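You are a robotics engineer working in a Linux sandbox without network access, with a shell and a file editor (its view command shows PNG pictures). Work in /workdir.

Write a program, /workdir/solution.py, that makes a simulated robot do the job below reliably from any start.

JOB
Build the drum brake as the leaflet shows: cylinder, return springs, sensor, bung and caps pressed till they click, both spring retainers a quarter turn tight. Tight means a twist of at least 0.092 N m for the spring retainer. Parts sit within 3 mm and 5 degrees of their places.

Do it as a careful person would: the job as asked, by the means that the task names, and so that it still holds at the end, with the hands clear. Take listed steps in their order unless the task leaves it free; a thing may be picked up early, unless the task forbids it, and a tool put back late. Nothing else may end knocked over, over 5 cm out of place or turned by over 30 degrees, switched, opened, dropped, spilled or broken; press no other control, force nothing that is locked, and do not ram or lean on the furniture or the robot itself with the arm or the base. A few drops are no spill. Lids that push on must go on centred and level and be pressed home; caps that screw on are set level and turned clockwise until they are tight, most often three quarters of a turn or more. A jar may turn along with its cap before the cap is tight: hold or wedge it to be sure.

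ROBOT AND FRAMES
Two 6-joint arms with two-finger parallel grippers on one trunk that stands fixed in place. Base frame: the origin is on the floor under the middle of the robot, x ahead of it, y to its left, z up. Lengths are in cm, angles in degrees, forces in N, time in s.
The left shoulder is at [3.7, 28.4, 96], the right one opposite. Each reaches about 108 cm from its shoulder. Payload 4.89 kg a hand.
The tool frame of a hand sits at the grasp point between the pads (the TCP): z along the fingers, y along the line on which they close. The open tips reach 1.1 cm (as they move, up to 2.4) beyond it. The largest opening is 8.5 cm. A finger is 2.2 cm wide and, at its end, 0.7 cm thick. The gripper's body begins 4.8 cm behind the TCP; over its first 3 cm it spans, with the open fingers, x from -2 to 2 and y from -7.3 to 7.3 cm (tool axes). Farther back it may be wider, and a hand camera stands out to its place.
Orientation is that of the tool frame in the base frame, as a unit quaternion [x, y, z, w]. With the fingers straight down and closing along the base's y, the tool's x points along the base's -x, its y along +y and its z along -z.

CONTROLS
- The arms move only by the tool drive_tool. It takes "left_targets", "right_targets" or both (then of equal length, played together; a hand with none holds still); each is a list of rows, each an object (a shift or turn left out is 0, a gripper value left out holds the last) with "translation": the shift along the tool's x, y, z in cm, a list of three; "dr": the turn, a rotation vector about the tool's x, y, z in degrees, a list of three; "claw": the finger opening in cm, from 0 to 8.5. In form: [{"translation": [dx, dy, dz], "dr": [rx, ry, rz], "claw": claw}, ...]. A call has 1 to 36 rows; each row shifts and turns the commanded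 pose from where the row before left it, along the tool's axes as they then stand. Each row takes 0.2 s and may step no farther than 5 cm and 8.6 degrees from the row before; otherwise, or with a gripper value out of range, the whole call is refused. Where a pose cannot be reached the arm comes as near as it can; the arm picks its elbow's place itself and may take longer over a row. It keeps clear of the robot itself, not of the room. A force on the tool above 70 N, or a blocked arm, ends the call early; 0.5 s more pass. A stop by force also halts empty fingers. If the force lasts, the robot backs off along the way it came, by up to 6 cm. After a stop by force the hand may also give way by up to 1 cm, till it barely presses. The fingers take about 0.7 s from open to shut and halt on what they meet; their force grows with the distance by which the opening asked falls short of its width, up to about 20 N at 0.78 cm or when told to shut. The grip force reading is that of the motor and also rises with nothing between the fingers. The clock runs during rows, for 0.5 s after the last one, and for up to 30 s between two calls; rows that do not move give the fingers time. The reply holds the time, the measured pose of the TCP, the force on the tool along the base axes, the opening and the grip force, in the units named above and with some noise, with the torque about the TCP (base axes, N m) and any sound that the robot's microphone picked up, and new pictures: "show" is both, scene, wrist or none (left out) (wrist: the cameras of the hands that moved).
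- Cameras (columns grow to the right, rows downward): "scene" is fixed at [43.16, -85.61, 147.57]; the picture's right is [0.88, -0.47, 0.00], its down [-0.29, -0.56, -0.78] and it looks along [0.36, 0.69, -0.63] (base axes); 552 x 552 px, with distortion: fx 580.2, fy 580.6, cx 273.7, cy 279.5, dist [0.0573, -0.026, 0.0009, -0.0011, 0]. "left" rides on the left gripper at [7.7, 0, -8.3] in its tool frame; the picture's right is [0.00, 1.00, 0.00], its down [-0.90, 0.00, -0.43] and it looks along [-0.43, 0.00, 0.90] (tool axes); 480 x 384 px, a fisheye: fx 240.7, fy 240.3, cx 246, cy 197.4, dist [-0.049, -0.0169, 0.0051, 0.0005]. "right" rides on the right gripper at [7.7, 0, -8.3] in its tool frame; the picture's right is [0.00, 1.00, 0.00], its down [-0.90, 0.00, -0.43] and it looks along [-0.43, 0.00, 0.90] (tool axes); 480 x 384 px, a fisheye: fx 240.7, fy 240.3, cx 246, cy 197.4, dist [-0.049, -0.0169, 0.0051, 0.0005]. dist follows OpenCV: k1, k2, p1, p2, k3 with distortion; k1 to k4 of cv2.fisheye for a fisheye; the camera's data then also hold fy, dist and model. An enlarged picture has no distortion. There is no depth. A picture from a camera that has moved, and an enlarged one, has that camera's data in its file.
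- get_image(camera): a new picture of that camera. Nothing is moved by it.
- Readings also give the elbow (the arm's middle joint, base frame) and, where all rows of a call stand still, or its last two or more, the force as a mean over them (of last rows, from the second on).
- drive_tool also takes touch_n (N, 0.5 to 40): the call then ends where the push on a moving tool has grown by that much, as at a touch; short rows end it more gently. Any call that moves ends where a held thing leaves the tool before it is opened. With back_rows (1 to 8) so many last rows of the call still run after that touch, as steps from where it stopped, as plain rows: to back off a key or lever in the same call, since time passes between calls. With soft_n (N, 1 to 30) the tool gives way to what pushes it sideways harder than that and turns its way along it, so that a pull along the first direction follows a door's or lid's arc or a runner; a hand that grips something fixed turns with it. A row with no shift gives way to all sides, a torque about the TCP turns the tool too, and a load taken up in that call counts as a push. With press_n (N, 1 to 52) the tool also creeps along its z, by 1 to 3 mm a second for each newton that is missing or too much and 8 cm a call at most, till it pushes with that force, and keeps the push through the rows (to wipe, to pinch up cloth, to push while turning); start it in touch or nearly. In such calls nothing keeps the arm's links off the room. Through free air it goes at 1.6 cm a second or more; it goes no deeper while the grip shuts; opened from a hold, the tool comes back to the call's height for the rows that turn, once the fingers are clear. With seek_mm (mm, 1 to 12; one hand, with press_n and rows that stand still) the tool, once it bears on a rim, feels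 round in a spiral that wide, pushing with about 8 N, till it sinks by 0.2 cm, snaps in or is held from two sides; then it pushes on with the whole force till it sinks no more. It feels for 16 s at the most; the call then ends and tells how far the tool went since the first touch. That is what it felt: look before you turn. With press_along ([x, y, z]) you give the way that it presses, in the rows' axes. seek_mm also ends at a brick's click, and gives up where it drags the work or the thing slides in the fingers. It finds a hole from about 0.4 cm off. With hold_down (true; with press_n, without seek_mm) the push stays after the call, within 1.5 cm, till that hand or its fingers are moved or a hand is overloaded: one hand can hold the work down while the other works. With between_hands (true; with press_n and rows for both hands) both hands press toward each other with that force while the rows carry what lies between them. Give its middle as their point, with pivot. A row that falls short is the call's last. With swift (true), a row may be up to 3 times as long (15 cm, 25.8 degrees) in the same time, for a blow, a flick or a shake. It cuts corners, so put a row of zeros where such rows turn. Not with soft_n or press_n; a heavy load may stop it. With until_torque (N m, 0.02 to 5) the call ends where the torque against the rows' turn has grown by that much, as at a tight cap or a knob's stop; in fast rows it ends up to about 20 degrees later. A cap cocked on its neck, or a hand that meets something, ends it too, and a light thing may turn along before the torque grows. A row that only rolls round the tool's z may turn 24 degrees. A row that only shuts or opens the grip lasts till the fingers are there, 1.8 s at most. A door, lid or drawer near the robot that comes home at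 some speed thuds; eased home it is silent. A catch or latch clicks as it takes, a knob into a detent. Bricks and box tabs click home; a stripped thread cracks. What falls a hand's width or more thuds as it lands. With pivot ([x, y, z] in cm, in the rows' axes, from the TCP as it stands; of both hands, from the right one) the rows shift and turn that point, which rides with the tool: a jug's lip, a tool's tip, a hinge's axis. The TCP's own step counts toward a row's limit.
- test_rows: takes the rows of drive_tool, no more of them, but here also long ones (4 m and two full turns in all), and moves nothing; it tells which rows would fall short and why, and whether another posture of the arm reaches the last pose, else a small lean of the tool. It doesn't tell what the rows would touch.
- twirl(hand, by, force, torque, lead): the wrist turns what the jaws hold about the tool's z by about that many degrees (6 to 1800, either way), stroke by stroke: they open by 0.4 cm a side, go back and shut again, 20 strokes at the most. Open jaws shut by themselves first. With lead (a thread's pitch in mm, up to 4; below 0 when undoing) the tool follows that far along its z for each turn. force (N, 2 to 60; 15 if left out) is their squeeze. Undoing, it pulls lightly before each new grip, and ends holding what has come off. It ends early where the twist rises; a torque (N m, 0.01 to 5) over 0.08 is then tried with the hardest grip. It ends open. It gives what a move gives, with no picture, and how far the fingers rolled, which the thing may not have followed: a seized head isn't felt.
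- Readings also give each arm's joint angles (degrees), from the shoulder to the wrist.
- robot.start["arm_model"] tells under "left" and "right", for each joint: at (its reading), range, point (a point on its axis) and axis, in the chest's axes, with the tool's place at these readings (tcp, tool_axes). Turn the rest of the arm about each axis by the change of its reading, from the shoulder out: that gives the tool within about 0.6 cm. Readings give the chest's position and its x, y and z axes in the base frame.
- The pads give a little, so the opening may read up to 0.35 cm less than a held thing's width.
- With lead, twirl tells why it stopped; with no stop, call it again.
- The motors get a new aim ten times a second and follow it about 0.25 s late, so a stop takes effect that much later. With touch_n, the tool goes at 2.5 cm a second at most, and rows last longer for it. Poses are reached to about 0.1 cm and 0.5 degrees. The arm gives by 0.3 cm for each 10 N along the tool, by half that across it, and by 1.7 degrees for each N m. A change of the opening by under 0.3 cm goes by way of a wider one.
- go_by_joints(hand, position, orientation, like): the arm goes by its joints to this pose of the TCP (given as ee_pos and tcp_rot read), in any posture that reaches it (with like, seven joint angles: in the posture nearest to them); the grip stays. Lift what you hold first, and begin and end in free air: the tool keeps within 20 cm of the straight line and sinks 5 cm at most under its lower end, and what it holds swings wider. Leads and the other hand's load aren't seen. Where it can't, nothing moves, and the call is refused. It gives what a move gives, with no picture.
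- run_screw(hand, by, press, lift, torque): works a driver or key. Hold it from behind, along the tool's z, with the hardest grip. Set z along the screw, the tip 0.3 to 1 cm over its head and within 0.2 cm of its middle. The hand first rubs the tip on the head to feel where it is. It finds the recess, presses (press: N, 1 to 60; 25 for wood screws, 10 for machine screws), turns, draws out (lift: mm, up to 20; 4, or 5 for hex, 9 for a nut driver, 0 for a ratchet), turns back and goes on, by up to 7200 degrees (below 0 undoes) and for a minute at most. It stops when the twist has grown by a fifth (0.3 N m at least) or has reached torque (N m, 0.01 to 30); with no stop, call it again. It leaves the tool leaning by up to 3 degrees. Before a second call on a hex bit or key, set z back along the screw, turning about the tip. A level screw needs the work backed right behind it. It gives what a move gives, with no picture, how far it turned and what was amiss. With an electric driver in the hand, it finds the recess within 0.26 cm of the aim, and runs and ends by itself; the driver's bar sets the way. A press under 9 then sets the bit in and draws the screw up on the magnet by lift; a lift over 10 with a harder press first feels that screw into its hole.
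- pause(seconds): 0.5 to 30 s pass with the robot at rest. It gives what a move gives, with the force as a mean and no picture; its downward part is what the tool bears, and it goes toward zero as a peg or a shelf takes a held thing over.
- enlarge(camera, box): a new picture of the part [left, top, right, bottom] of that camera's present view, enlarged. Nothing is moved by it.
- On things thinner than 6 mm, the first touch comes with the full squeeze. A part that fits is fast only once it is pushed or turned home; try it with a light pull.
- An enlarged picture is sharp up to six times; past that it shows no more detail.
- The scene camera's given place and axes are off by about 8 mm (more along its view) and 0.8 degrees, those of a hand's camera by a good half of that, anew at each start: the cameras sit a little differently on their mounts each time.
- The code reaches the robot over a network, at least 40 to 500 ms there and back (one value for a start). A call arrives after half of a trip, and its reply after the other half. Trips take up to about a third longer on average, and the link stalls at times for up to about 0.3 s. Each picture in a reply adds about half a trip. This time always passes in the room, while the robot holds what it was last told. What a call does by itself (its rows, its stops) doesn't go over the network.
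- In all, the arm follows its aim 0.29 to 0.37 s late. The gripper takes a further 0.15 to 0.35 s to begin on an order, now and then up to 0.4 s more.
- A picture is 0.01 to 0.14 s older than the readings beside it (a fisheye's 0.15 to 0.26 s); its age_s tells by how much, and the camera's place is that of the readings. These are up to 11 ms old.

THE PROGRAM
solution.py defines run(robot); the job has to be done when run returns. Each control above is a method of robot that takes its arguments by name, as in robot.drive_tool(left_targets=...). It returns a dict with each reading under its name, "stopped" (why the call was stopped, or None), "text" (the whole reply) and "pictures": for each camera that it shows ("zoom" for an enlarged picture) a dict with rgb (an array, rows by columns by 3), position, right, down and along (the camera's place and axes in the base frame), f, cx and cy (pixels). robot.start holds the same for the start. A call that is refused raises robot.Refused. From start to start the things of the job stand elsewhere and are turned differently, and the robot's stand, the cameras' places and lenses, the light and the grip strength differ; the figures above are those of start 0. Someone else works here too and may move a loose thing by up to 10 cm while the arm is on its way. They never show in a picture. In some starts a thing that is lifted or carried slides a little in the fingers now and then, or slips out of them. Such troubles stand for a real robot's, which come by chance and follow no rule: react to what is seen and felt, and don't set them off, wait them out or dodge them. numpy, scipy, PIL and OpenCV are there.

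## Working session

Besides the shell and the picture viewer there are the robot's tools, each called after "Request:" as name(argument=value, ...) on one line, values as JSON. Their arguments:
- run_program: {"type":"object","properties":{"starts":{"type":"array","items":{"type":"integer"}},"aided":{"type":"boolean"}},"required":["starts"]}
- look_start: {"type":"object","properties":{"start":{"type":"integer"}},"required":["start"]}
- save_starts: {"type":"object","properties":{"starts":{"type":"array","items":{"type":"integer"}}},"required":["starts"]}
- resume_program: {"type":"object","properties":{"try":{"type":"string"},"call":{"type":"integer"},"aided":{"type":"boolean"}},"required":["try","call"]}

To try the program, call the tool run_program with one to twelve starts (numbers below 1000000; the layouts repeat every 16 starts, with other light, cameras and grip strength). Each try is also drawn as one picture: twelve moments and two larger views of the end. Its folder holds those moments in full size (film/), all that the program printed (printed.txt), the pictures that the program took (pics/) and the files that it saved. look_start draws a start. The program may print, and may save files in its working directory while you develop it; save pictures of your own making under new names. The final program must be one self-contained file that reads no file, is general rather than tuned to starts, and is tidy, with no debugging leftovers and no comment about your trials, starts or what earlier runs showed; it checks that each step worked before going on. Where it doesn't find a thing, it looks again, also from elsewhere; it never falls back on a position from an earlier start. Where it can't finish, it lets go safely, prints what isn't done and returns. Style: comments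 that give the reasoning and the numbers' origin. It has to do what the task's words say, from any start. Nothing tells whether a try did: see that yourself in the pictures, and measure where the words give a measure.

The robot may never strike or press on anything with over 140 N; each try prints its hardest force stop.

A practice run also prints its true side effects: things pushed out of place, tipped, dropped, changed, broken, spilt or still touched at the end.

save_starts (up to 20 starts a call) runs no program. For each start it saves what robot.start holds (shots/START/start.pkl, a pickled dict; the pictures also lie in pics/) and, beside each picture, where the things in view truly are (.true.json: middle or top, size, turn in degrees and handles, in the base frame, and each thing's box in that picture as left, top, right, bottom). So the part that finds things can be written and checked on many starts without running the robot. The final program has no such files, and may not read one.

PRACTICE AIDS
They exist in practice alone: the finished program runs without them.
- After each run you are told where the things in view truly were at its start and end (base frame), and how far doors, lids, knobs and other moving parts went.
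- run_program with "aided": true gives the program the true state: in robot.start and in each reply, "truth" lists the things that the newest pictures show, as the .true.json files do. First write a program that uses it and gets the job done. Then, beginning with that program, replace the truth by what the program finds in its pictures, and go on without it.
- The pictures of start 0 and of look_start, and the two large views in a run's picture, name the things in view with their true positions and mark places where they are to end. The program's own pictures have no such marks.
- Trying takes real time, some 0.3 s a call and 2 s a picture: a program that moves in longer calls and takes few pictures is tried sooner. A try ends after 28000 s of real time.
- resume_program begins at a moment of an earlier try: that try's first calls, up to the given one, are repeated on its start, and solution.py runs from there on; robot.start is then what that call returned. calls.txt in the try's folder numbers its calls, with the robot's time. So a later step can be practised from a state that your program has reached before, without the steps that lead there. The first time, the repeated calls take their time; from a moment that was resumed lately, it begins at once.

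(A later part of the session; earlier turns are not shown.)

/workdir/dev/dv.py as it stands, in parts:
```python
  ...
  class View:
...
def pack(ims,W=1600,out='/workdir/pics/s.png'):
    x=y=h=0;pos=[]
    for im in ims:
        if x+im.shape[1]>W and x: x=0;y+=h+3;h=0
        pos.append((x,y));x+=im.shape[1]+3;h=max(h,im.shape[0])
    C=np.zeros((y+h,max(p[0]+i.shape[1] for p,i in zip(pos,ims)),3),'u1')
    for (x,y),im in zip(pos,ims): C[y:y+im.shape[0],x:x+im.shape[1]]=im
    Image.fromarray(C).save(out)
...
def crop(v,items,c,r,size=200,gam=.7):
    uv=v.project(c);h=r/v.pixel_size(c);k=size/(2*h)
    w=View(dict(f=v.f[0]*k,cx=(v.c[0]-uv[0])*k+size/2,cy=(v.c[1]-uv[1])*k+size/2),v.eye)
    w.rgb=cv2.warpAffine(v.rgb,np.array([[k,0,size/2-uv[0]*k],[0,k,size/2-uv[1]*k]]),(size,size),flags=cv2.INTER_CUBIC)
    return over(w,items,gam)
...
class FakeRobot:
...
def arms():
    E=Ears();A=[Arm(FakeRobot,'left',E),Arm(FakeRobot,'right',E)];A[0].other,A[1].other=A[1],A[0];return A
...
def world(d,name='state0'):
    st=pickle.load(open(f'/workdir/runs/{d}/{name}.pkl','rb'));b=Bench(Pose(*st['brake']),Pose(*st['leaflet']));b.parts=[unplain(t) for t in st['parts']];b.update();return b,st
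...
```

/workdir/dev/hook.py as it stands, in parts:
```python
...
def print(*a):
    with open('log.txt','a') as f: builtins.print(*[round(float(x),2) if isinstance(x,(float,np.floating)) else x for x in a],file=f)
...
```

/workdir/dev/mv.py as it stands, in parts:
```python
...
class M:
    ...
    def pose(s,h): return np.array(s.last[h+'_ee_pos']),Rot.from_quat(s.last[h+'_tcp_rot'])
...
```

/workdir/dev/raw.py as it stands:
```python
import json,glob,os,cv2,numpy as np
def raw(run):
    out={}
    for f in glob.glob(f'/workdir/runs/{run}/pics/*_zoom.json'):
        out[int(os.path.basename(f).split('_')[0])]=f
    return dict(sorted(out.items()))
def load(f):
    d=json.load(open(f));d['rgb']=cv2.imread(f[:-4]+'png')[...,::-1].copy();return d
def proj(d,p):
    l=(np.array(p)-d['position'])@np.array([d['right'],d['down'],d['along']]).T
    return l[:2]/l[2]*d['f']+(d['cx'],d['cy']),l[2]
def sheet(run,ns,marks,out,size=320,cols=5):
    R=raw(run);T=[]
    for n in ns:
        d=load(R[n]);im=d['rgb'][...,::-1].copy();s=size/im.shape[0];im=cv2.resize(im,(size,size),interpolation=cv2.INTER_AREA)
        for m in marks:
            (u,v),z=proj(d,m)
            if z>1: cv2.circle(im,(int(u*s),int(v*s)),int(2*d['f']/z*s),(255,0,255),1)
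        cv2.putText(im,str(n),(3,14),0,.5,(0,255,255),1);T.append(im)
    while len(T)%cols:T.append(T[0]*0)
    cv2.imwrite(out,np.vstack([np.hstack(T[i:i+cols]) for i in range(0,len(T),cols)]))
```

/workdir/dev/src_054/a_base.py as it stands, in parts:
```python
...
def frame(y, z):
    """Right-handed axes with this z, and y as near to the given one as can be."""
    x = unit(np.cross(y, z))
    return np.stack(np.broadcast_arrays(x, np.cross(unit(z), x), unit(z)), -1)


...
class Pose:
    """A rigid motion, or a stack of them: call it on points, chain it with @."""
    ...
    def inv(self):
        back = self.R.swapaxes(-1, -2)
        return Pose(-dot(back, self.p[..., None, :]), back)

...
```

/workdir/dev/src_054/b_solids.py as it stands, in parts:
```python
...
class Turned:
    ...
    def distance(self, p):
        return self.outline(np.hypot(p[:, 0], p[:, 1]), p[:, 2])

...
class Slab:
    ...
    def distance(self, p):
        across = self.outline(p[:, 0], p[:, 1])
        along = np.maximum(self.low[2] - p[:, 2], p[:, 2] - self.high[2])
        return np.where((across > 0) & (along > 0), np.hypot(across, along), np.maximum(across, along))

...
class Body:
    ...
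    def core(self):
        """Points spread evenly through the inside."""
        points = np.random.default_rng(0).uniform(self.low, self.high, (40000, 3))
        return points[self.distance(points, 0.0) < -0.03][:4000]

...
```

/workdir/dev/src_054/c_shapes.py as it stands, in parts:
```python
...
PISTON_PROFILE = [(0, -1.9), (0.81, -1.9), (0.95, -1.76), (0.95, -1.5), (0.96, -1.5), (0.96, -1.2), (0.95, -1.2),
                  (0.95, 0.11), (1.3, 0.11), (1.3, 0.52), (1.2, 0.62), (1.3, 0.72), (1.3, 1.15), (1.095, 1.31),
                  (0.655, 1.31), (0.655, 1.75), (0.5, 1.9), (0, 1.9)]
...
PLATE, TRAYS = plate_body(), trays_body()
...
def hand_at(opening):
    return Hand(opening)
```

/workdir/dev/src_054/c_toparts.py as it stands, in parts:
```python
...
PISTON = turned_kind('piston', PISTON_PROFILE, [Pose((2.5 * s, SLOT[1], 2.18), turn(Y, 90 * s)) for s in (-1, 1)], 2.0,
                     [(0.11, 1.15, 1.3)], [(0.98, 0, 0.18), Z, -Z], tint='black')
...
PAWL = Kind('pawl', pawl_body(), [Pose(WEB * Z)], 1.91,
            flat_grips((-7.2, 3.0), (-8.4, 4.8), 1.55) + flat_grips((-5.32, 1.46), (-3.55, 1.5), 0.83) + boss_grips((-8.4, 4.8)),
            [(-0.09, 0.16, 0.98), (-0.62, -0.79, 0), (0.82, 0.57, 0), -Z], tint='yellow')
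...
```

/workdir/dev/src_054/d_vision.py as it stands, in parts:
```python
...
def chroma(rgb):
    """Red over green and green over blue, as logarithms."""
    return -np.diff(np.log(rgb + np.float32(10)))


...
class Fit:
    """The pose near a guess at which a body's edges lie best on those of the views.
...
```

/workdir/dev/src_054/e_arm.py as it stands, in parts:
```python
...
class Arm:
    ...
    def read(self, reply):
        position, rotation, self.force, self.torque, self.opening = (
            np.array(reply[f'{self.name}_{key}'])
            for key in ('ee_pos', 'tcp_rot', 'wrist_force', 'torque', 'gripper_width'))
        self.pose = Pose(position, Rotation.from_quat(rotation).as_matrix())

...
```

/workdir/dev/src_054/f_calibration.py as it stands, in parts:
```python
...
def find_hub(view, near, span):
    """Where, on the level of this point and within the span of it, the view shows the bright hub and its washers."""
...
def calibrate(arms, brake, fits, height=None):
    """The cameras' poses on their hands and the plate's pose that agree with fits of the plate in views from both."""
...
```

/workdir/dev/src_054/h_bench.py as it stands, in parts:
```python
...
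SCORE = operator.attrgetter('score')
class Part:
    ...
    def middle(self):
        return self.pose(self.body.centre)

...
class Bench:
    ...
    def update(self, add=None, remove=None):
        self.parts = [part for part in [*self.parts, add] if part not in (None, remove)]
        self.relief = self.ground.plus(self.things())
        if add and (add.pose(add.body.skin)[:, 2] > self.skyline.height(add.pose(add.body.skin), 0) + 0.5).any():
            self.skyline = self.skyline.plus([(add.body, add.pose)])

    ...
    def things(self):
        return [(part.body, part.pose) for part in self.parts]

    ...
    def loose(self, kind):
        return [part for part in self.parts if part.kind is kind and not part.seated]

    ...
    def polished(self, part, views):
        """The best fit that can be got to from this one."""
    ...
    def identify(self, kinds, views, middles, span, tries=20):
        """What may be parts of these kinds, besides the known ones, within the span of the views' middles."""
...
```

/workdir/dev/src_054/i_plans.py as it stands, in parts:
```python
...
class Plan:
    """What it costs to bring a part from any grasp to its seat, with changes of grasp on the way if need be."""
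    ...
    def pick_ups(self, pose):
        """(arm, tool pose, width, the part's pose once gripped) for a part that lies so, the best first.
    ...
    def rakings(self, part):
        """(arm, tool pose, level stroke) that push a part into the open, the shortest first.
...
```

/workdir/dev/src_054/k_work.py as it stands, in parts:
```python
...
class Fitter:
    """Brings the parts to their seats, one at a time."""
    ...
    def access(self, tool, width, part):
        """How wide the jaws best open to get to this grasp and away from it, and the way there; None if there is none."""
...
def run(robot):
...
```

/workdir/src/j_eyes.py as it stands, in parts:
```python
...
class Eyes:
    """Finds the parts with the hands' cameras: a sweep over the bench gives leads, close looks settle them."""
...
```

Request:
run_program(starts=[149,150,151,152,153,154,155,156])

```text
start 149: the program ran to its end; ended at 4696 s after 1690 calls; force stops 0; side effects: none; picture: runs/054_start149/film.png
truly, at the start (base frame, cm): brake piston middle [60.8, 24.7, 75.2], turned -138.0 degrees; brake piston middle [79.4, 28.7, 76.2], turned 72.0 degrees; silver brake shoe middle [72.0, 2.3, 75.9], turned -43.0 degrees; blue brake shoe middle [80.5, -24.4, 75.9], turned 85.0 degrees; adjuster strut middle [96.7, 26.0, 75.3], turned -135.0 degrees; yellow hold-down spring middle [66.7, -18.4, 75.1], turned 128.0 degrees; yellow hold-down spring middle [97.6, -22.7, 75.1], turned -149.0 degrees; handbrake lever middle [78.3, -59.2, 74.6], turned 96.0 degrees; adjuster pawl middle [96.7, -46.4, 75.7], turned 44.0 degrees; wheel cylinder middle [88.4, 38.0, 77.1], turned -108.0 degrees; red return spring middle [83.1, 40.2, 75.8], turned 94.0 degrees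; green return spring middle [92.8, 10.7, 74.9], turned -97.0 degrees; spring retainer middle [69.5, -39.9, 75.4], turned -27.0 degrees; spring retainer middle [62.0, -27.3, 74.4], turned -49.0 degrees; white pivot cap middle [64.2, -42.5, 75.5], turned -60.0 degrees; white pivot cap middle [82.7, -38.6, 75.5], turned 131.0 degrees
truly, at the end (base frame, cm): brake piston middle [89.3, -8.5, 79.1], turned -90.0 degrees; brake piston middle [89.3, -3.4, 79.1], turned 89.0 degrees; silver brake shoe middle [80.0, 0.4, 79.2], turned -90.0 degrees; blue brake shoe middle [80.0, -12.4, 79.2], turned -90.0 degrees; adjuster strut middle [83.4, -6.0, 79.4], turned -90.0 degrees; yellow hold-down spring middle [79.7, 3.1, 80.4], turned -157.0 degrees; yellow hold-down spring middle [79.6, -15.2, 80.4], turned -21.0 degrees; handbrake lever middle [78.3, -59.2, 74.6], turned 96.0 degrees; adjuster pawl middle [78.8, -9.1, 77.6], turned -57.0 degrees; wheel cylinder middle [89.3, -6.0, 78.4], turned 90.0 degrees; red return spring middle [86.1, -6.0, 79.5], turned -90.0 degrees; green return spring middle [73.9, -6.0, 79.5], turned 90.0 degrees; spring retainer middle [79.7, -15.2, 82.0], turned -112.0 degrees; spring retainer middle [79.7, 3.2, 82.0], turned -140.0 degrees; white pivot cap middle [64.2, -42.5, 75.5], turned -60.0 degrees; white pivot cap middle [82.7, -38.6, 75.5], turned 131.0 degrees
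red return spring: it slipped out of the fingers
pawl: it slipped out of the fingers
pawl: no hand can get at it
pawl: no hand can get at it
pawl: no hand can get at it
pawl: no hand can get at it
pawl: no hand can get at it
pawl: no hand can get at it
pawl: no hand can get at it
pawl: no hand can get at it
pawl: no hand can get at it
Stopped: the pawl could not be fitted. Not fitted: pawl, lever, pivot cap, pivot cap.

start 150: the program ran to its end; ended at 1879 s after 651 calls; force stops 0; side effects: none; picture: runs/054_start150/film.png
truly, at the start (base frame, cm): brake piston middle [75.7, 30.1, 76.2], turned -93.0 degrees; brake piston middle [61.9, 29.5, 75.2], turned 2.0 degrees; silver brake shoe middle [70.1, 14.9, 75.9], turned 109.0 degrees; blue brake shoe middle [81.5, -18.0, 75.9], turned -81.0 degrees; adjuster strut middle [100.8, 35.6, 74.8], turned 76.0 degrees; yellow hold-down spring middle [105.3, -27.7, 75.1], turned 19.0 degrees; yellow hold-down spring middle [90.7, -40.3, 76.1], turned 36.0 degrees; handbrake lever middle [105.5, -36.0, 74.6], turned 179.0 degrees; adjuster pawl middle [85.3, -51.6, 74.3], turned -124.0 degrees; wheel cylinder middle [92.5, 41.8, 77.1], turned 48.0 degrees; red return spring middle [75.9, 46.9, 74.9], turned 3.0 degrees; green return spring middle [89.0, 23.2, 74.9], turned 157.0 degrees; spring retainer middle [60.9, -39.9, 74.4], turned -172.0 degrees; spring retainer middle [72.6, -38.3, 75.4], turned 117.0 degrees; white pivot cap middle [70.5, -50.5, 74.5], turned -115.0 degrees; white pivot cap middle [80.3, -36.7, 75.5], turned -93.0 degrees
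truly, at the end (base frame, cm): brake piston middle [89.3, 1.5, 79.1], turned 90.0 degrees; brake piston middle [89.3, -3.5, 79.1], turned -89.0 degrees; silver brake shoe middle [80.0, 5.3, 79.2], turned -90.0 degrees; blue brake shoe middle [80.0, -7.3, 79.2], turned -90.0 degrees; adjuster strut middle [83.4, -1.1, 79.4], turned -90.0 degrees; yellow hold-down spring middle [79.6, 8.2, 80.4], turned 111.0 degrees; yellow hold-down spring middle [79.7, -10.2, 80.4], turned 20.0 degrees; handbrake lever middle [80.6, -7.0, 79.9], turned -90.0 degrees; adjuster pawl middle [83.8, 5.1, 79.9], turned -90.0 degrees; wheel cylinder middle [89.3, -1.0, 78.4], turned 90.0 degrees; red return spring middle [86.1, -1.0, 79.5], turned 90.0 degrees; green return spring middle [73.9, -1.0, 79.5], turned 90.0 degrees; spring retainer middle [79.7, -10.2, 82.0], turned 128.0 degrees; spring retainer middle [79.7, 8.2, 82.0], turned 23.0 degrees; white pivot cap middle [85.3, 7.3, 81.0], turned -11.0 degrees; white pivot cap middle [85.2, -9.4, 81.0], turned -107.0 degrees
The brake is built.

start 151: the program ran to its end; ended at 2009 s after 813 calls; force stops 0; side effects: none; picture: runs/054_start151/film.png
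truly, at the start (base frame, cm): brake piston middle [68.8, 24.8, 75.2], turned 167.0 degrees; brake piston middle [64.1, 17.6, 75.2], turned 49.0 degrees; silver brake shoe middle [82.4, 13.4, 75.9], turned -104.0 degrees; blue brake shoe middle [72.5, -11.8, 75.9], turned -107.0 degrees; adjuster strut middle [81.8, 38.9, 75.8], turned -99.0 degrees; yellow hold-down spring middle [85.7, -30.5, 76.1], turned 143.0 degrees; yellow hold-down spring middle [90.8, -14.4, 75.1], turned 98.0 degrees; handbrake lever middle [111.5, -35.8, 74.6], turned -57.0 degrees; adjuster pawl middle [61.4, -30.8, 74.3], turned 88.0 degrees; wheel cylinder middle [92.7, 49.4, 75.2], turned -11.0 degrees; red return spring middle [71.2, 40.6, 75.5], turned 74.0 degrees; green return spring middle [87.4, 35.8, 75.9], turned 95.0 degrees; spring retainer middle [78.0, -30.1, 75.4], turned -74.0 degrees; spring retainer middle [65.0, -48.6, 74.4], turned -106.0 degrees; white pivot cap middle [94.1, -21.2, 74.5], turned 50.0 degrees; white pivot cap middle [80.5, -24.4, 74.5], turned -33.0 degrees
truly, at the end (base frame, cm): brake piston middle [89.3, -3.5, 79.1], turned -90.0 degrees; brake piston middle [89.3, 1.5, 79.1], turned 90.0 degrees; silver brake shoe middle [80.1, 5.3, 79.2], turned -90.0 degrees; blue brake shoe middle [80.0, -7.3, 79.2], turned -90.0 degrees; adjuster strut middle [83.5, -1.0, 79.4], turned -90.0 degrees; yellow hold-down spring middle [79.7, -10.2, 80.4], turned -148.0 degrees; yellow hold-down spring middle [79.8, 8.1, 80.4], turned -145.0 degrees; handbrake lever middle [80.5, -6.9, 79.9], turned -90.0 degrees; adjuster pawl middle [83.9, 5.1, 79.9], turned -87.0 degrees; wheel cylinder middle [89.3, -1.0, 78.4], turned -90.0 degrees; red return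 spring middle [86.1, -1.0, 79.5], turned 90.0 degrees; green return spring middle [73.9, -1.0, 79.5], turned -90.0 degrees; spring retainer middle [79.7, 8.2, 82.0], turned -87.0 degrees; spring retainer middle [79.7, -10.2, 82.0], turned 174.0 degrees; white pivot cap middle [85.3, -9.4, 81.1], turned 61.0 degrees; white pivot cap middle [85.3, 7.4, 81.0], turned 38.0 degrees
sensor: it slipped out of the fingers
sensor: it slipped out of the fingers
pivot cap: it did not click
pivot cap: the pawl under it is not flat
The brake is built.

start 152: the program ran to its end; ended at 2114 s after 788 calls; force stops 0; side effects: none; picture: runs/054_start152/film.png
truly, at the start (base frame, cm): brake piston middle [85.9, 35.6, 76.3], turned -83.0 degrees; brake piston middle [76.8, 17.7, 75.2], turned -58.0 degrees; silver brake shoe middle [93.4, 11.4, 75.9], turned 31.0 degrees; blue brake shoe middle [81.7, -27.1, 75.9], turned -88.0 degrees; adjuster strut middle [70.5, 43.9, 74.8], turned 166.0 degrees; yellow hold-down spring middle [67.9, -5.3, 75.1], turned 175.0 degrees; yellow hold-down spring middle [99.6, -45.1, 76.1], turned 44.0 degrees; handbrake lever middle [89.0, -60.7, 74.6], turned -57.0 degrees; adjuster pawl middle [66.7, -37.5, 74.7], turned -1.0 degrees; wheel cylinder middle [86.9, 42.8, 76.1], turned -170.0 degrees; red return spring middle [95.4, 31.0, 75.5], turned 173.0 degrees; green return spring middle [105.0, 35.8, 74.9], turned 90.0 degrees; spring retainer middle [96.1, -28.9, 74.4], turned -43.0 degrees; spring retainer middle [73.1, -56.7, 74.4], turned 153.0 degrees; white pivot cap middle [92.8, -44.1, 75.5], turned -61.0 degrees; white pivot cap middle [67.1, -51.3, 74.5], turned -137.0 degrees
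truly, at the end (base frame, cm): brake piston middle [94.3, -8.6, 79.1], turned -91.0 degrees; brake piston middle [94.3, -3.5, 79.1], turned 90.0 degrees; silver brake shoe middle [85.1, 0.3, 79.2], turned -90.0 degrees; blue brake shoe middle [85.0, -12.3, 79.2], turned -90.0 degrees; adjuster strut middle [88.5, -6.1, 79.4], turned -90.0 degrees; yellow hold-down spring middle [84.7, 3.2, 80.4], turned 94.0 degrees; yellow hold-down spring middle [84.7, -15.2, 80.4], turned 97.0 degrees; handbrake lever middle [85.6, -12.0, 79.9], turned -90.0 degrees; adjuster pawl middle [88.8, 0.1, 79.9], turned -91.0 degrees; wheel cylinder middle [94.3, -6.0, 78.4], turned 90.0 degrees; red return spring middle [91.1, -6.0, 79.5], turned 90.0 degrees; green return spring middle [78.9, -6.0, 79.5], turned 90.0 degrees; spring retainer middle [84.7, 3.2, 82.0], turned -140.0 degrees; spring retainer middle [84.7, -15.2, 82.0], turned 105.0 degrees; white pivot cap middle [90.3, -14.5, 81.1], turned -54.0 degrees; white pivot cap middle [90.4, 2.4, 81.0], turned -91.0 degrees
sensor: it slipped out of the fingers
green return spring: it slipped out of the fingers
pawl: it slipped out of the fingers
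The brake is built.

start 153: the program ran to its end; ended at 1648 s after 684 calls; force stops 0; side effects: none; picture: runs/054_start153/film.png
truly, at the start (base frame, cm): brake piston middle [87.5, 42.3, 75.2], turned 138.0 degrees; brake piston middle [100.1, 38.9, 75.3], turned 88.0 degrees; silver brake shoe middle [79.7, 14.3, 75.9], turned -84.0 degrees; blue brake shoe middle [86.8, -28.9, 75.9], turned -92.0 degrees; adjuster strut middle [82.9, 27.8, 75.8], turned 136.0 degrees; yellow hold-down spring middle [76.8, -46.8, 76.1], turned -138.0 degrees; yellow hold-down spring middle [72.4, -44.2, 76.1], turned -111.0 degrees; handbrake lever middle [86.9, -56.4, 74.6], turned 123.0 degrees; adjuster pawl middle [86.8, -42.9, 75.3], turned 170.0 degrees; wheel cylinder middle [62.2, 28.2, 76.1], turned -104.0 degrees; red return spring middle [66.4, 6.8, 74.9], turned 92.0 degrees; green return spring middle [100.2, 31.4, 74.9], turned 91.0 degrees; spring retainer middle [76.4, -56.0, 74.4], turned 41.0 degrees; spring retainer middle [63.4, -34.5, 75.0], turned -128.0 degrees; white pivot cap middle [93.4, -38.2, 75.5], turned 76.0 degrees; white pivot cap middle [62.3, -5.9, 74.5], turned -175.0 degrees
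truly, at the end (base frame, cm): brake piston middle [89.3, -8.5, 79.1], turned -90.0 degrees; brake piston middle [89.3, -3.5, 79.1], turned 90.0 degrees; silver brake shoe middle [80.0, 0.3, 79.2], turned -90.0 degrees; blue brake shoe middle [80.1, -12.3, 79.2], turned -90.0 degrees; adjuster strut middle [83.5, -6.0, 79.4], turned -90.0 degrees; yellow hold-down spring middle [79.7, -15.3, 80.4], turned -38.0 degrees; yellow hold-down spring middle [79.7, 3.1, 80.4], turned -4.0 degrees; handbrake lever middle [80.6, -12.0, 79.9], turned -90.0 degrees; adjuster pawl middle [83.9, 0.1, 79.9], turned -89.0 degrees; wheel cylinder middle [89.3, -6.0, 78.4], turned -90.0 degrees; red return spring middle [86.1, -6.0, 79.5], turned 90.0 degrees; green return spring middle [73.9, -6.0, 79.5], turned -90.0 degrees; spring retainer middle [79.7, -15.2, 82.0], turned -39.0 degrees; spring retainer middle [79.7, 3.2, 82.0], turned 119.0 degrees; white pivot cap middle [85.3, 2.4, 81.0], turned 143.0 degrees; white pivot cap middle [85.3, -14.4, 81.0], turned -94.0 degrees
silver shoe: it is not where it was seen
The brake is built.

start 154: the program ran to its end; ended at 1853 s after 756 calls; force stops 0; side effects: none; picture: runs/054_start154/film.png
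truly, at the start (base frame, cm): brake piston middle [66.1, 14.0, 75.2], turned 144.0 degrees; brake piston middle [75.7, 52.0, 75.2], turned -177.0 degrees; silver brake shoe middle [80.4, 23.7, 75.9], turned 96.0 degrees; blue brake shoe middle [74.1, -13.0, 75.9], turned -97.0 degrees; adjuster strut middle [95.1, 46.0, 75.5], turned 65.0 degrees; yellow hold-down spring middle [97.6, -3.7, 75.1], turned -150.0 degrees; yellow hold-down spring middle [59.4, -15.2, 75.1], turned -23.0 degrees; handbrake lever middle [87.4, -32.1, 75.6], turned 24.0 degrees; adjuster pawl middle [95.2, -19.2, 74.3], turned 9.0 degrees; wheel cylinder middle [85.5, 40.5, 77.1], turned -84.0 degrees; red return spring middle [102.5, 27.5, 74.5], turned 23.0 degrees; green return spring middle [64.8, 47.5, 75.1], turned -146.0 degrees; spring retainer middle [71.9, -44.1, 74.4], turned -27.0 degrees; spring retainer middle [75.5, -34.6, 75.4], turned -172.0 degrees; white pivot cap middle [97.0, -44.0, 74.5], turned 45.0 degrees; white pivot cap middle [69.1, -22.3, 74.5], turned -162.0 degrees
truly, at the end (base frame, cm): brake piston middle [89.3, 6.5, 79.1], turned 90.0 degrees; brake piston middle [89.3, 1.5, 79.1], turned -90.0 degrees; silver brake shoe middle [80.0, 10.3, 79.2], turned -90.0 degrees; blue brake shoe middle [80.0, -2.4, 79.2], turned -90.0 degrees; adjuster strut middle [83.4, 4.0, 79.4], turned -90.0 degrees; yellow hold-down spring middle [79.6, 13.1, 80.4], turned -98.0 degrees; yellow hold-down spring middle [79.6, -5.2, 80.4], turned 40.0 degrees; handbrake lever middle [80.6, -2.0, 79.9], turned -90.0 degrees; adjuster pawl middle [83.7, 10.2, 79.9], turned -90.0 degrees; wheel cylinder middle [89.3, 4.0, 78.4], turned -90.0 degrees; red return spring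 middle [86.1, 4.0, 79.5], turned -89.0 degrees; green return spring middle [73.9, 4.0, 79.5], turned 90.0 degrees; spring retainer middle [79.7, -5.2, 82.0], turned -133.0 degrees; spring retainer middle [79.7, 13.2, 82.0], turned 118.0 degrees; white pivot cap middle [85.3, 12.3, 81.0], turned 134.0 degrees; white pivot cap middle [85.2, -4.4, 81.0], turned 171.0 degrees
sensor: it slipped out of the fingers
pawl: it slipped out of the fingers
pivot cap: it slipped out of the fingers
The brake is built.

start 155: the program ran to its end; ended at 585 s after 234 calls; force stops 0; side effects: none; picture: runs/054_start155/film.png
truly, at the start (base frame, cm): brake piston middle [65.9, 5.5, 75.2], turned -33.0 degrees; brake piston middle [59.4, 21.1, 75.2], turned 74.0 degrees; silver brake shoe middle [81.5, 6.4, 75.9], turned -109.0 degrees; blue brake shoe middle [70.0, -25.7, 75.9], turned -88.0 degrees; adjuster strut middle [74.1, 29.1, 76.5], turned 88.0 degrees; yellow hold-down spring middle [73.8, -34.9, 75.1], turned -72.0 degrees; yellow hold-down spring middle [87.8, -45.8, 76.1], turned 4.0 degrees; handbrake lever middle [76.6, -63.3, 74.6], turned -56.0 degrees; adjuster pawl middle [91.0, -23.3, 74.3], turned 61.0 degrees; wheel cylinder middle [61.2, 31.6, 76.1], turned -103.0 degrees; red return spring middle [95.9, 32.5, 75.8], turned 12.0 degrees; green return spring middle [98.0, 20.5, 74.9], turned 77.0 degrees; spring retainer middle [90.4, -33.2, 74.4], turned -108.0 degrees; spring retainer middle [61.6, -49.4, 74.4], turned 68.0 degrees; white pivot cap middle [64.3, -44.4, 75.5], turned -4.0 degrees; white pivot cap middle [73.4, -43.9, 75.5], turned -89.0 degrees
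truly, at the end (base frame, cm): brake piston middle [70.7, -3.9, 75.3], turned 62.0 degrees; brake piston middle [59.4, 21.1, 75.2], turned 74.0 degrees; silver brake shoe middle [81.5, 6.4, 75.9], turned -109.0 degrees; blue brake shoe middle [70.0, -25.7, 75.9], turned -88.0 degrees; adjuster strut middle [74.1, 29.1, 76.5], turned 88.0 degrees; yellow hold-down spring middle [73.8, -34.9, 75.1], turned -72.0 degrees; yellow hold-down spring middle [87.8, -45.8, 76.1], turned 4.0 degrees; handbrake lever middle [76.6, -63.3, 74.6], turned -56.0 degrees; adjuster pawl middle [91.0, -23.3, 74.3], turned 61.0 degrees; wheel cylinder middle [89.3, -11.0, 78.4], turned -90.0 degrees; red return spring middle [95.9, 32.5, 75.8], turned 12.0 degrees; green return spring middle [98.0, 20.5, 74.9], turned 77.0 degrees; spring retainer middle [90.4, -33.2, 74.4], turned -108.0 degrees; spring retainer middle [61.6, -49.4, 74.4], turned 68.0 degrees; white pivot cap middle [64.3, -44.4, 75.5], turned -4.0 degrees; white pivot cap middle [73.4, -43.9, 75.5], turned -89.0 degrees
piston: it is not where it was seen
piston: no hand can get at it
piston: no hand can get at it
piston: no hand can get at it
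Stopped: index 96 is out of bounds for axis 3 with size 92. Not fitted: piston, piston, bung, sensor, blue shoe, silver shoe, strut, red return spring, green return spring, hold-down spring, hold-down spring, spring retainer, spring retainer, pawl, lever, pivot cap, pivot cap.

start 156: the program ran to its end; ended at 1712 s after 711 calls; force stops 0; side effects: none; picture: runs/054_start156/film.png
truly, at the start (base frame, cm): brake piston middle [67.1, 21.6, 75.2], turned 89.0 degrees; brake piston middle [77.8, 38.8, 76.2], turned -146.0 degrees; silver brake shoe middle [90.6, 12.8, 75.9], turned -104.0 degrees; blue brake shoe middle [71.8, -19.4, 75.9], turned 48.0 degrees; adjuster strut middle [83.1, 31.0, 76.1], turned 96.0 degrees; yellow hold-down spring middle [97.1, -22.2, 75.1], turned 101.0 degrees; yellow hold-down spring middle [66.2, -40.5, 75.1], turned 72.0 degrees; handbrake lever middle [77.8, -38.9, 75.6], turned -67.0 degrees; adjuster pawl middle [95.7, -46.4, 75.5], turned -154.0 degrees; wheel cylinder middle [66.2, 35.9, 76.1], turned -129.0 degrees; red return spring middle [105.8, 30.6, 74.9], turned 93.0 degrees; green return spring middle [94.5, 29.2, 75.9], turned -80.0 degrees; spring retainer middle [87.2, -42.9, 75.4], turned 19.0 degrees; spring retainer middle [100.5, -31.2, 74.4], turned 83.0 degrees; white pivot cap middle [68.4, -53.0, 74.5], turned -76.0 degrees; white pivot cap middle [87.1, -56.8, 74.5], turned -149.0 degrees
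truly, at the end (base frame, cm): brake piston middle [94.3, -3.5, 79.1], turned 90.0 degrees; brake piston middle [94.3, -8.5, 79.1], turned -90.0 degrees; silver brake shoe middle [85.0, 0.3, 79.2], turned -90.0 degrees; blue brake shoe middle [85.0, -12.4, 79.2], turned -89.0 degrees; adjuster strut middle [88.4, -6.1, 79.4], turned -90.0 degrees; yellow hold-down spring middle [84.7, 3.1, 80.4], turned -122.0 degrees; yellow hold-down spring middle [84.7, -15.1, 80.4], turned 158.0 degrees; handbrake lever middle [85.5, -12.0, 79.9], turned -90.0 degrees; adjuster pawl middle [88.8, 0.1, 79.9], turned -89.0 degrees; wheel cylinder middle [94.3, -6.0, 78.4], turned 90.0 degrees; red return spring middle [91.1, -6.0, 79.5], turned 90.0 degrees; green return spring middle [78.9, -6.0, 79.5], turned -90.0 degrees; spring retainer middle [84.7, -15.2, 82.0], turned -49.0 degrees; spring retainer middle [84.7, 3.2, 82.0], turned -31.0 degrees; white pivot cap middle [90.3, 2.3, 81.0], turned -12.0 degrees; white pivot cap middle [90.2, -14.4, 81.0], turned 146.0 degrees
The brake is built.
```

```bash
cd /workdir/dev && python - <<'E'
from raw import *
def pairs(run):
    R=raw(run);calls=[l.split() for l in open(f'/workdir/runs/{run}/calls.txt')];return R,dict(zip(R,[(int(c[0]),c[1]) for c in calls if c[-1]=='enlarge']))
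R,M=pairs('054_start155');ns=list(R)[-14:];print([(n,M[n]) for n in list(R)[-30:]])
sheet('054_start155',ns[-8:],[(70.7,-3.9,75.3)],'/workdir/pics/a.png',400,4)
R,M=pairs('054_start149');P=(78.8,-9.1,77.6);L=[]
for n,f in R.items():
    d=json.load(open(f));(u,v),z=proj(d,P)
    if n>600 and z>1 and abs(u-240)<50 and abs(v-240)<50 and z<30: L.append(n)
print([(n,M[n]) for n in L])
sheet('054_start149',L[-2:]+L[-8:-6],[],'/workdir/pics/b.png',400,4)
cv2.imwrite('/workdir/pics/c.png',np.vstack([cv2.imread('/workdir/pics/a.png'),cv2.imread('/workdir/pics/b.png')]))
E
for s in 155 149; do for k in 1 2 3 4; do ls -d /workdir/runs/*_start$((s-16*k)); done; done
```

```text
[(208, (171, '431.8')), (210, (173, '434.3')), (212, (175, '439.3')), (215, (177, '445.1')), (217, (179, '451.2')), (219, (181, '456.0')), (221, (183, '461.6')), (223, (185, '467.4')), (226, (187, '473.4')), (228, (189, '479.1')), (231, (192, '492.9')), (233, (194, '495.3')), (237, (197, '507.8')), (239, (199, '511.2')), (241, (201, '514.0')), (243, (203, '516.8')), (245, (205, '520.0')), (247, (207, '522.8')), (251, (210, '532.9')), (253, (212, '536.3')), (255, (214, '539.2')), (257, (216, '542.0')), (259, (218, '545.2')), (261, (220, '548.0')), (263, (222, '554.1')), (265, (224, '557.7')), (268, (226, '565.7')), (270, (228, '567.8')), (272, (230, '570.6')), (274, (232, '574.0'))]
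[(788, (723, '2105.8')), (904, (837, '2411.5')), (944, (876, '2526.0')), (1007, (938, '2682.0')), (1100, (1029, '2933.4')), (1224, (1151, '3248.4')), (1268, (1194, '3372.8')), (1428, (1352, '3793.8')), (1437, (1361, '3823.4')), (1512, (1435, '4004.2')), (1610, (1532, '4270.2')), (1618, (1540, '4295.0')), (1766, (1686, '4675.9')), (1768, (1688, '4680.2'))]
/workdir/runs/048_start139
/workdir/runs/046_start123
/workdir/runs/044_start107
/workdir/runs/042_start91
/workdir/runs/048_start133
/workdir/runs/046_start117
/workdir/runs/044_start101
/workdir/runs/042_start85
```

View /workdir/pics/c.png

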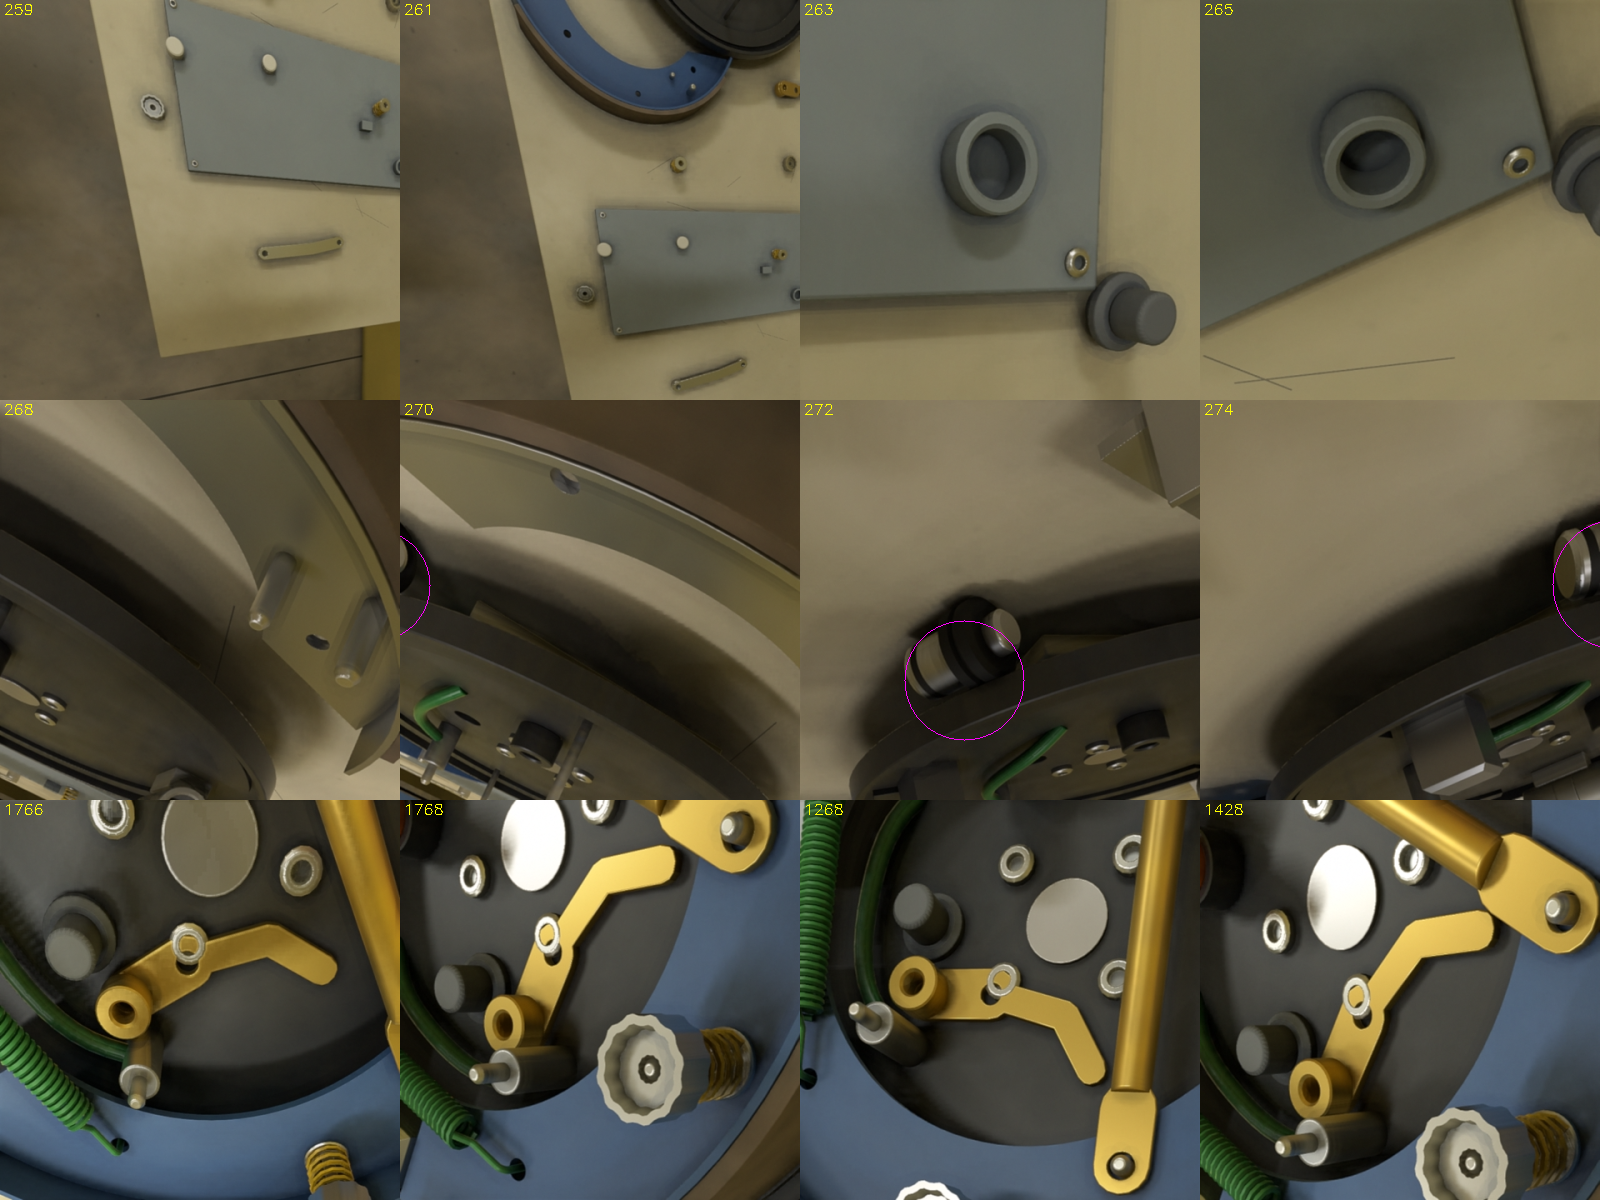

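Request:
save_starts(starts=[149,155])

```text
shots/149: start.pkl, pics/000_scene.true.json, pics/000_right.true.json, pics/000_left.true.json
shots/155: start.pkl, pics/000_scene.true.json, pics/000_right.true.json, pics/000_left.true.json
```

```bash
cd /workdir && cat > dev/wx.py <<'E'
from dv import *
import raw as RW
log=lambda *a:None
class W:
  def __init__(s,run,like,step,nth=0):
    s.run=run;n=int(run.split('start')[1]);s.R=R=RW.raw(run)
    calls=[l.split() for l in open(f'/workdir/runs/{run}/calls.txt')];s.M=dict(zip(R,[int(c[0]) for c in calls if c[-1]=='enlarge']))
    S=FakeRobot.start=pickle.load(open(f'/workdir/shots/{n}/start.pkl','rb'));pickle.dump(S,open(f'/workdir/dev/start{n}.pkl','wb'))
    k=re.findall(f'^== {step} (\\d+) ',open(f'/workdir/runs/{like}/log.txt').read(),re.M)[nth]
    s.A=A=arms();b,st=world(like,'state'+k)
    for a in A:a.given=a.mount
    f=f'/workdir/runs/{run}/stateX.pkl'
    if not os.path.exists(f):
        fits=[]
        for i,n in enumerate(list(R)[1:15]):
            a=A[i//7];v=s.mk(n,a);hub=find_hub(v,b.brake.p,4)
            if hub is None: continue
            F=Fit(PLATE,Pose(hub,b.brake.R),[v],(0.9,.4,.15,.08),most=900);fits+=[(a,v,F)]*int(F.score>.4)
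        m,br=calibrate(A,b.brake,fits,b.brake.p[2]);print(len(fits),br.p,b.brake.p);sw=list(R)[15:27]
        st.update(mounts=[(m[a].p,m[a].R) for a in A],casts=[np.median([chroma(RW.load(R[n])['rgb'][::9,::9]) for n in own],(0,1,2)) for own in (sw[:6],sw[6:])],brake=(br.p,br.R))
        pickle.dump(st,open(f,'wb'))
    s.b,s.st=world(run,'stateX')
    for a,m,c in zip(A,s.st['mounts'],s.st['casts']): a.mount=Pose(*m);a.cast=c;a.pose=a.home;a.outmost=a.side*b.brake.p[1]+77
    s.E=E=Eyes.__new__(Eyes);E.arms=A;E.bench=s.b;s.F=F=Fitter.__new__(Fitter);F.bench=s.b;F.arms=A;F.eyes=E;F.tried=[]
  def mk(s,n,arm):
    d=RW.load(s.R[n]);eye=Pose(d['position'],frame(d['down'],d['along']));tool=eye@arm.given.inv;v=View(d,tool@arm.mount);v.tool=tool;v.cast=arm.cast;v.screens=[(hand_at(8.5).body,tool)];return v
  def view(s,n):
    return max((s.mk(n,a) for a in s.A),key=lambda v:Fit(PLATE,s.b.brake,[v],(0.15,),s.b.things(),(s.b.brake,np.eye(3),(.001,)*6),most=900).score)
E
./dv <<'E' &
from wx import *
w=W('054_start149','044_start101','pawl');b=w.b;b.update(remove=b.loose(PAWL)[0])
vs=[w.view(1766),w.view(1768)];c=np.array([78.8,-9.1,77.6])
L=b.identify([PAWL],vs,[c]*2,(1.5,1.5),tries=6);p=b.polished(max(L,key=SCORE),vs);print('pawl',p.score,p.middle,p.pose.z,p.pose(PAWL.body.skin)[:,2].min()-b.brake.p[2])
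pickle.dump((p.pose.p,p.pose.R),open('/workdir/dev/p149.pkl','wb'))
f=Fit(PAWL.body,p.pose,vs,(.15,.08),b.fixed+b.things());print(f.score,f.seen,[(o.distance(at.inv(p.pose(PAWL.body.core[:200])),0.)<-.05).mean() for o,at in b.fixed])
pack([crop(v,[(PAWL.body,p.pose)],c,5,500) for v in vs],out='/workdir/pics/a.png')
P=Plan(PAWL,b.brake@PAWL.seats[0],w.A,b);t=time.time();G=list(P.pick_ups(p.pose));print(len(G),time.time()-t,[(a.name,t.z,wd,w.F.access(t,wd,p)) for a,t,wd,_ in G[:6]])
E
./dv <<'E'
from wx import *
w=W('054_start155','048_start139','piston');b=w.b;b.update(remove=min(b.loose(PISTON),key=lambda p:p.middle[1]))
vs=[w.view(226),w.view(228)];c=np.array([70.7,-3.9,75.3])
L=b.identify([PISTON],vs,[c]*2,(1.5,1.5),tries=6);p=b.polished(max(L,key=SCORE),vs);print('piston',p.score,p.middle,p.pose.z,p.pose(PISTON.body.skin)[:,2].min()-b.level,PISTON_PROFILE)
pickle.dump((p.pose.p,p.pose.R),open('/workdir/dev/p155.pkl','wb'))
pack([crop(v,[(PISTON.body,p.pose)],c,4,500) for v in vs],out='/workdir/pics/b.png')
P=Plan(PISTON,b.brake@PISTON.seats[0],w.A,b);t=time.time();G=list(P.pick_ups(p.pose));print(len(G),time.time()-t,[(a.name,t.z,wd,w.F.access(t,wd,p)) for a,t,wd,_ in G[:6]])
print([(a.name,t.z,s) for a,t,s in itertools.islice(P.rakings(p),3)])
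E
wait; python -c "
import cv2,numpy as np
cv2.imwrite('/workdir/pics/c.png',np.vstack([cv2.imread('/workdir/pics/a.png'),cv2.imread('/workdir/pics/b.png')]))"
```

```text
14 [80.443 -6.005 77.022] [80.485 -5.995 77.022]
pawl 0.570582762585846 [78.763 -9.059 77.634] [-0.    -0.011 -1.   ] 0.01197488783533629
0.5867080439400613 0.947619234264697 [0.005, 0.0]
11 0.7879109382629395 [('right', array([ 0.007, -0.009, -1.   ]), 0.83, None), ('right', array([ 0.007, -0.009, -1.   ]), 0.83, None), ('left', array([ 0.483, -0.158, -0.861]), 0.83, None), ('right', array([ 0.483, -0.158, -0.861]), 0.83, None), ('right', array([ 0.483, -0.158, -0.861]), 0.83, None), ('right', array([ 0.009, -0.007, -1.   ]), 0.83, None)]
14 [ 80.513 -10.925  77.012] [ 80.478 -10.998  77.012]
piston 0.7783226732729175 [70.729 -3.786 75.345] [0.48  0.876 0.051] 0.04304092836781592 [(0, -1.9), (0.81, -1.9), (0.95, -1.76), (0.95, -1.5), (0.96, -1.5), (0.96, -1.2), (0.95, -1.2), (0.95, 0.11), (1.3, 0.11), (1.3, 0.52), (1.2, 0.62), (1.3, 0.72), (1.3, 1.15), (1.095, 1.31), (0.655, 1.31), (0.655, 1.75), (0.5, 1.9), (0, 1.9)]
2 1.180551290512085 [('left', array([ 0.451, -0.196, -0.871]), 3.8, (7.3, array([ 0.451, -0.196, -0.871]))), ('right', array([ 0.451, -0.196, -0.871]), 3.8, (7.3, array([ 0.451, -0.196, -0.871])))]
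[]
```

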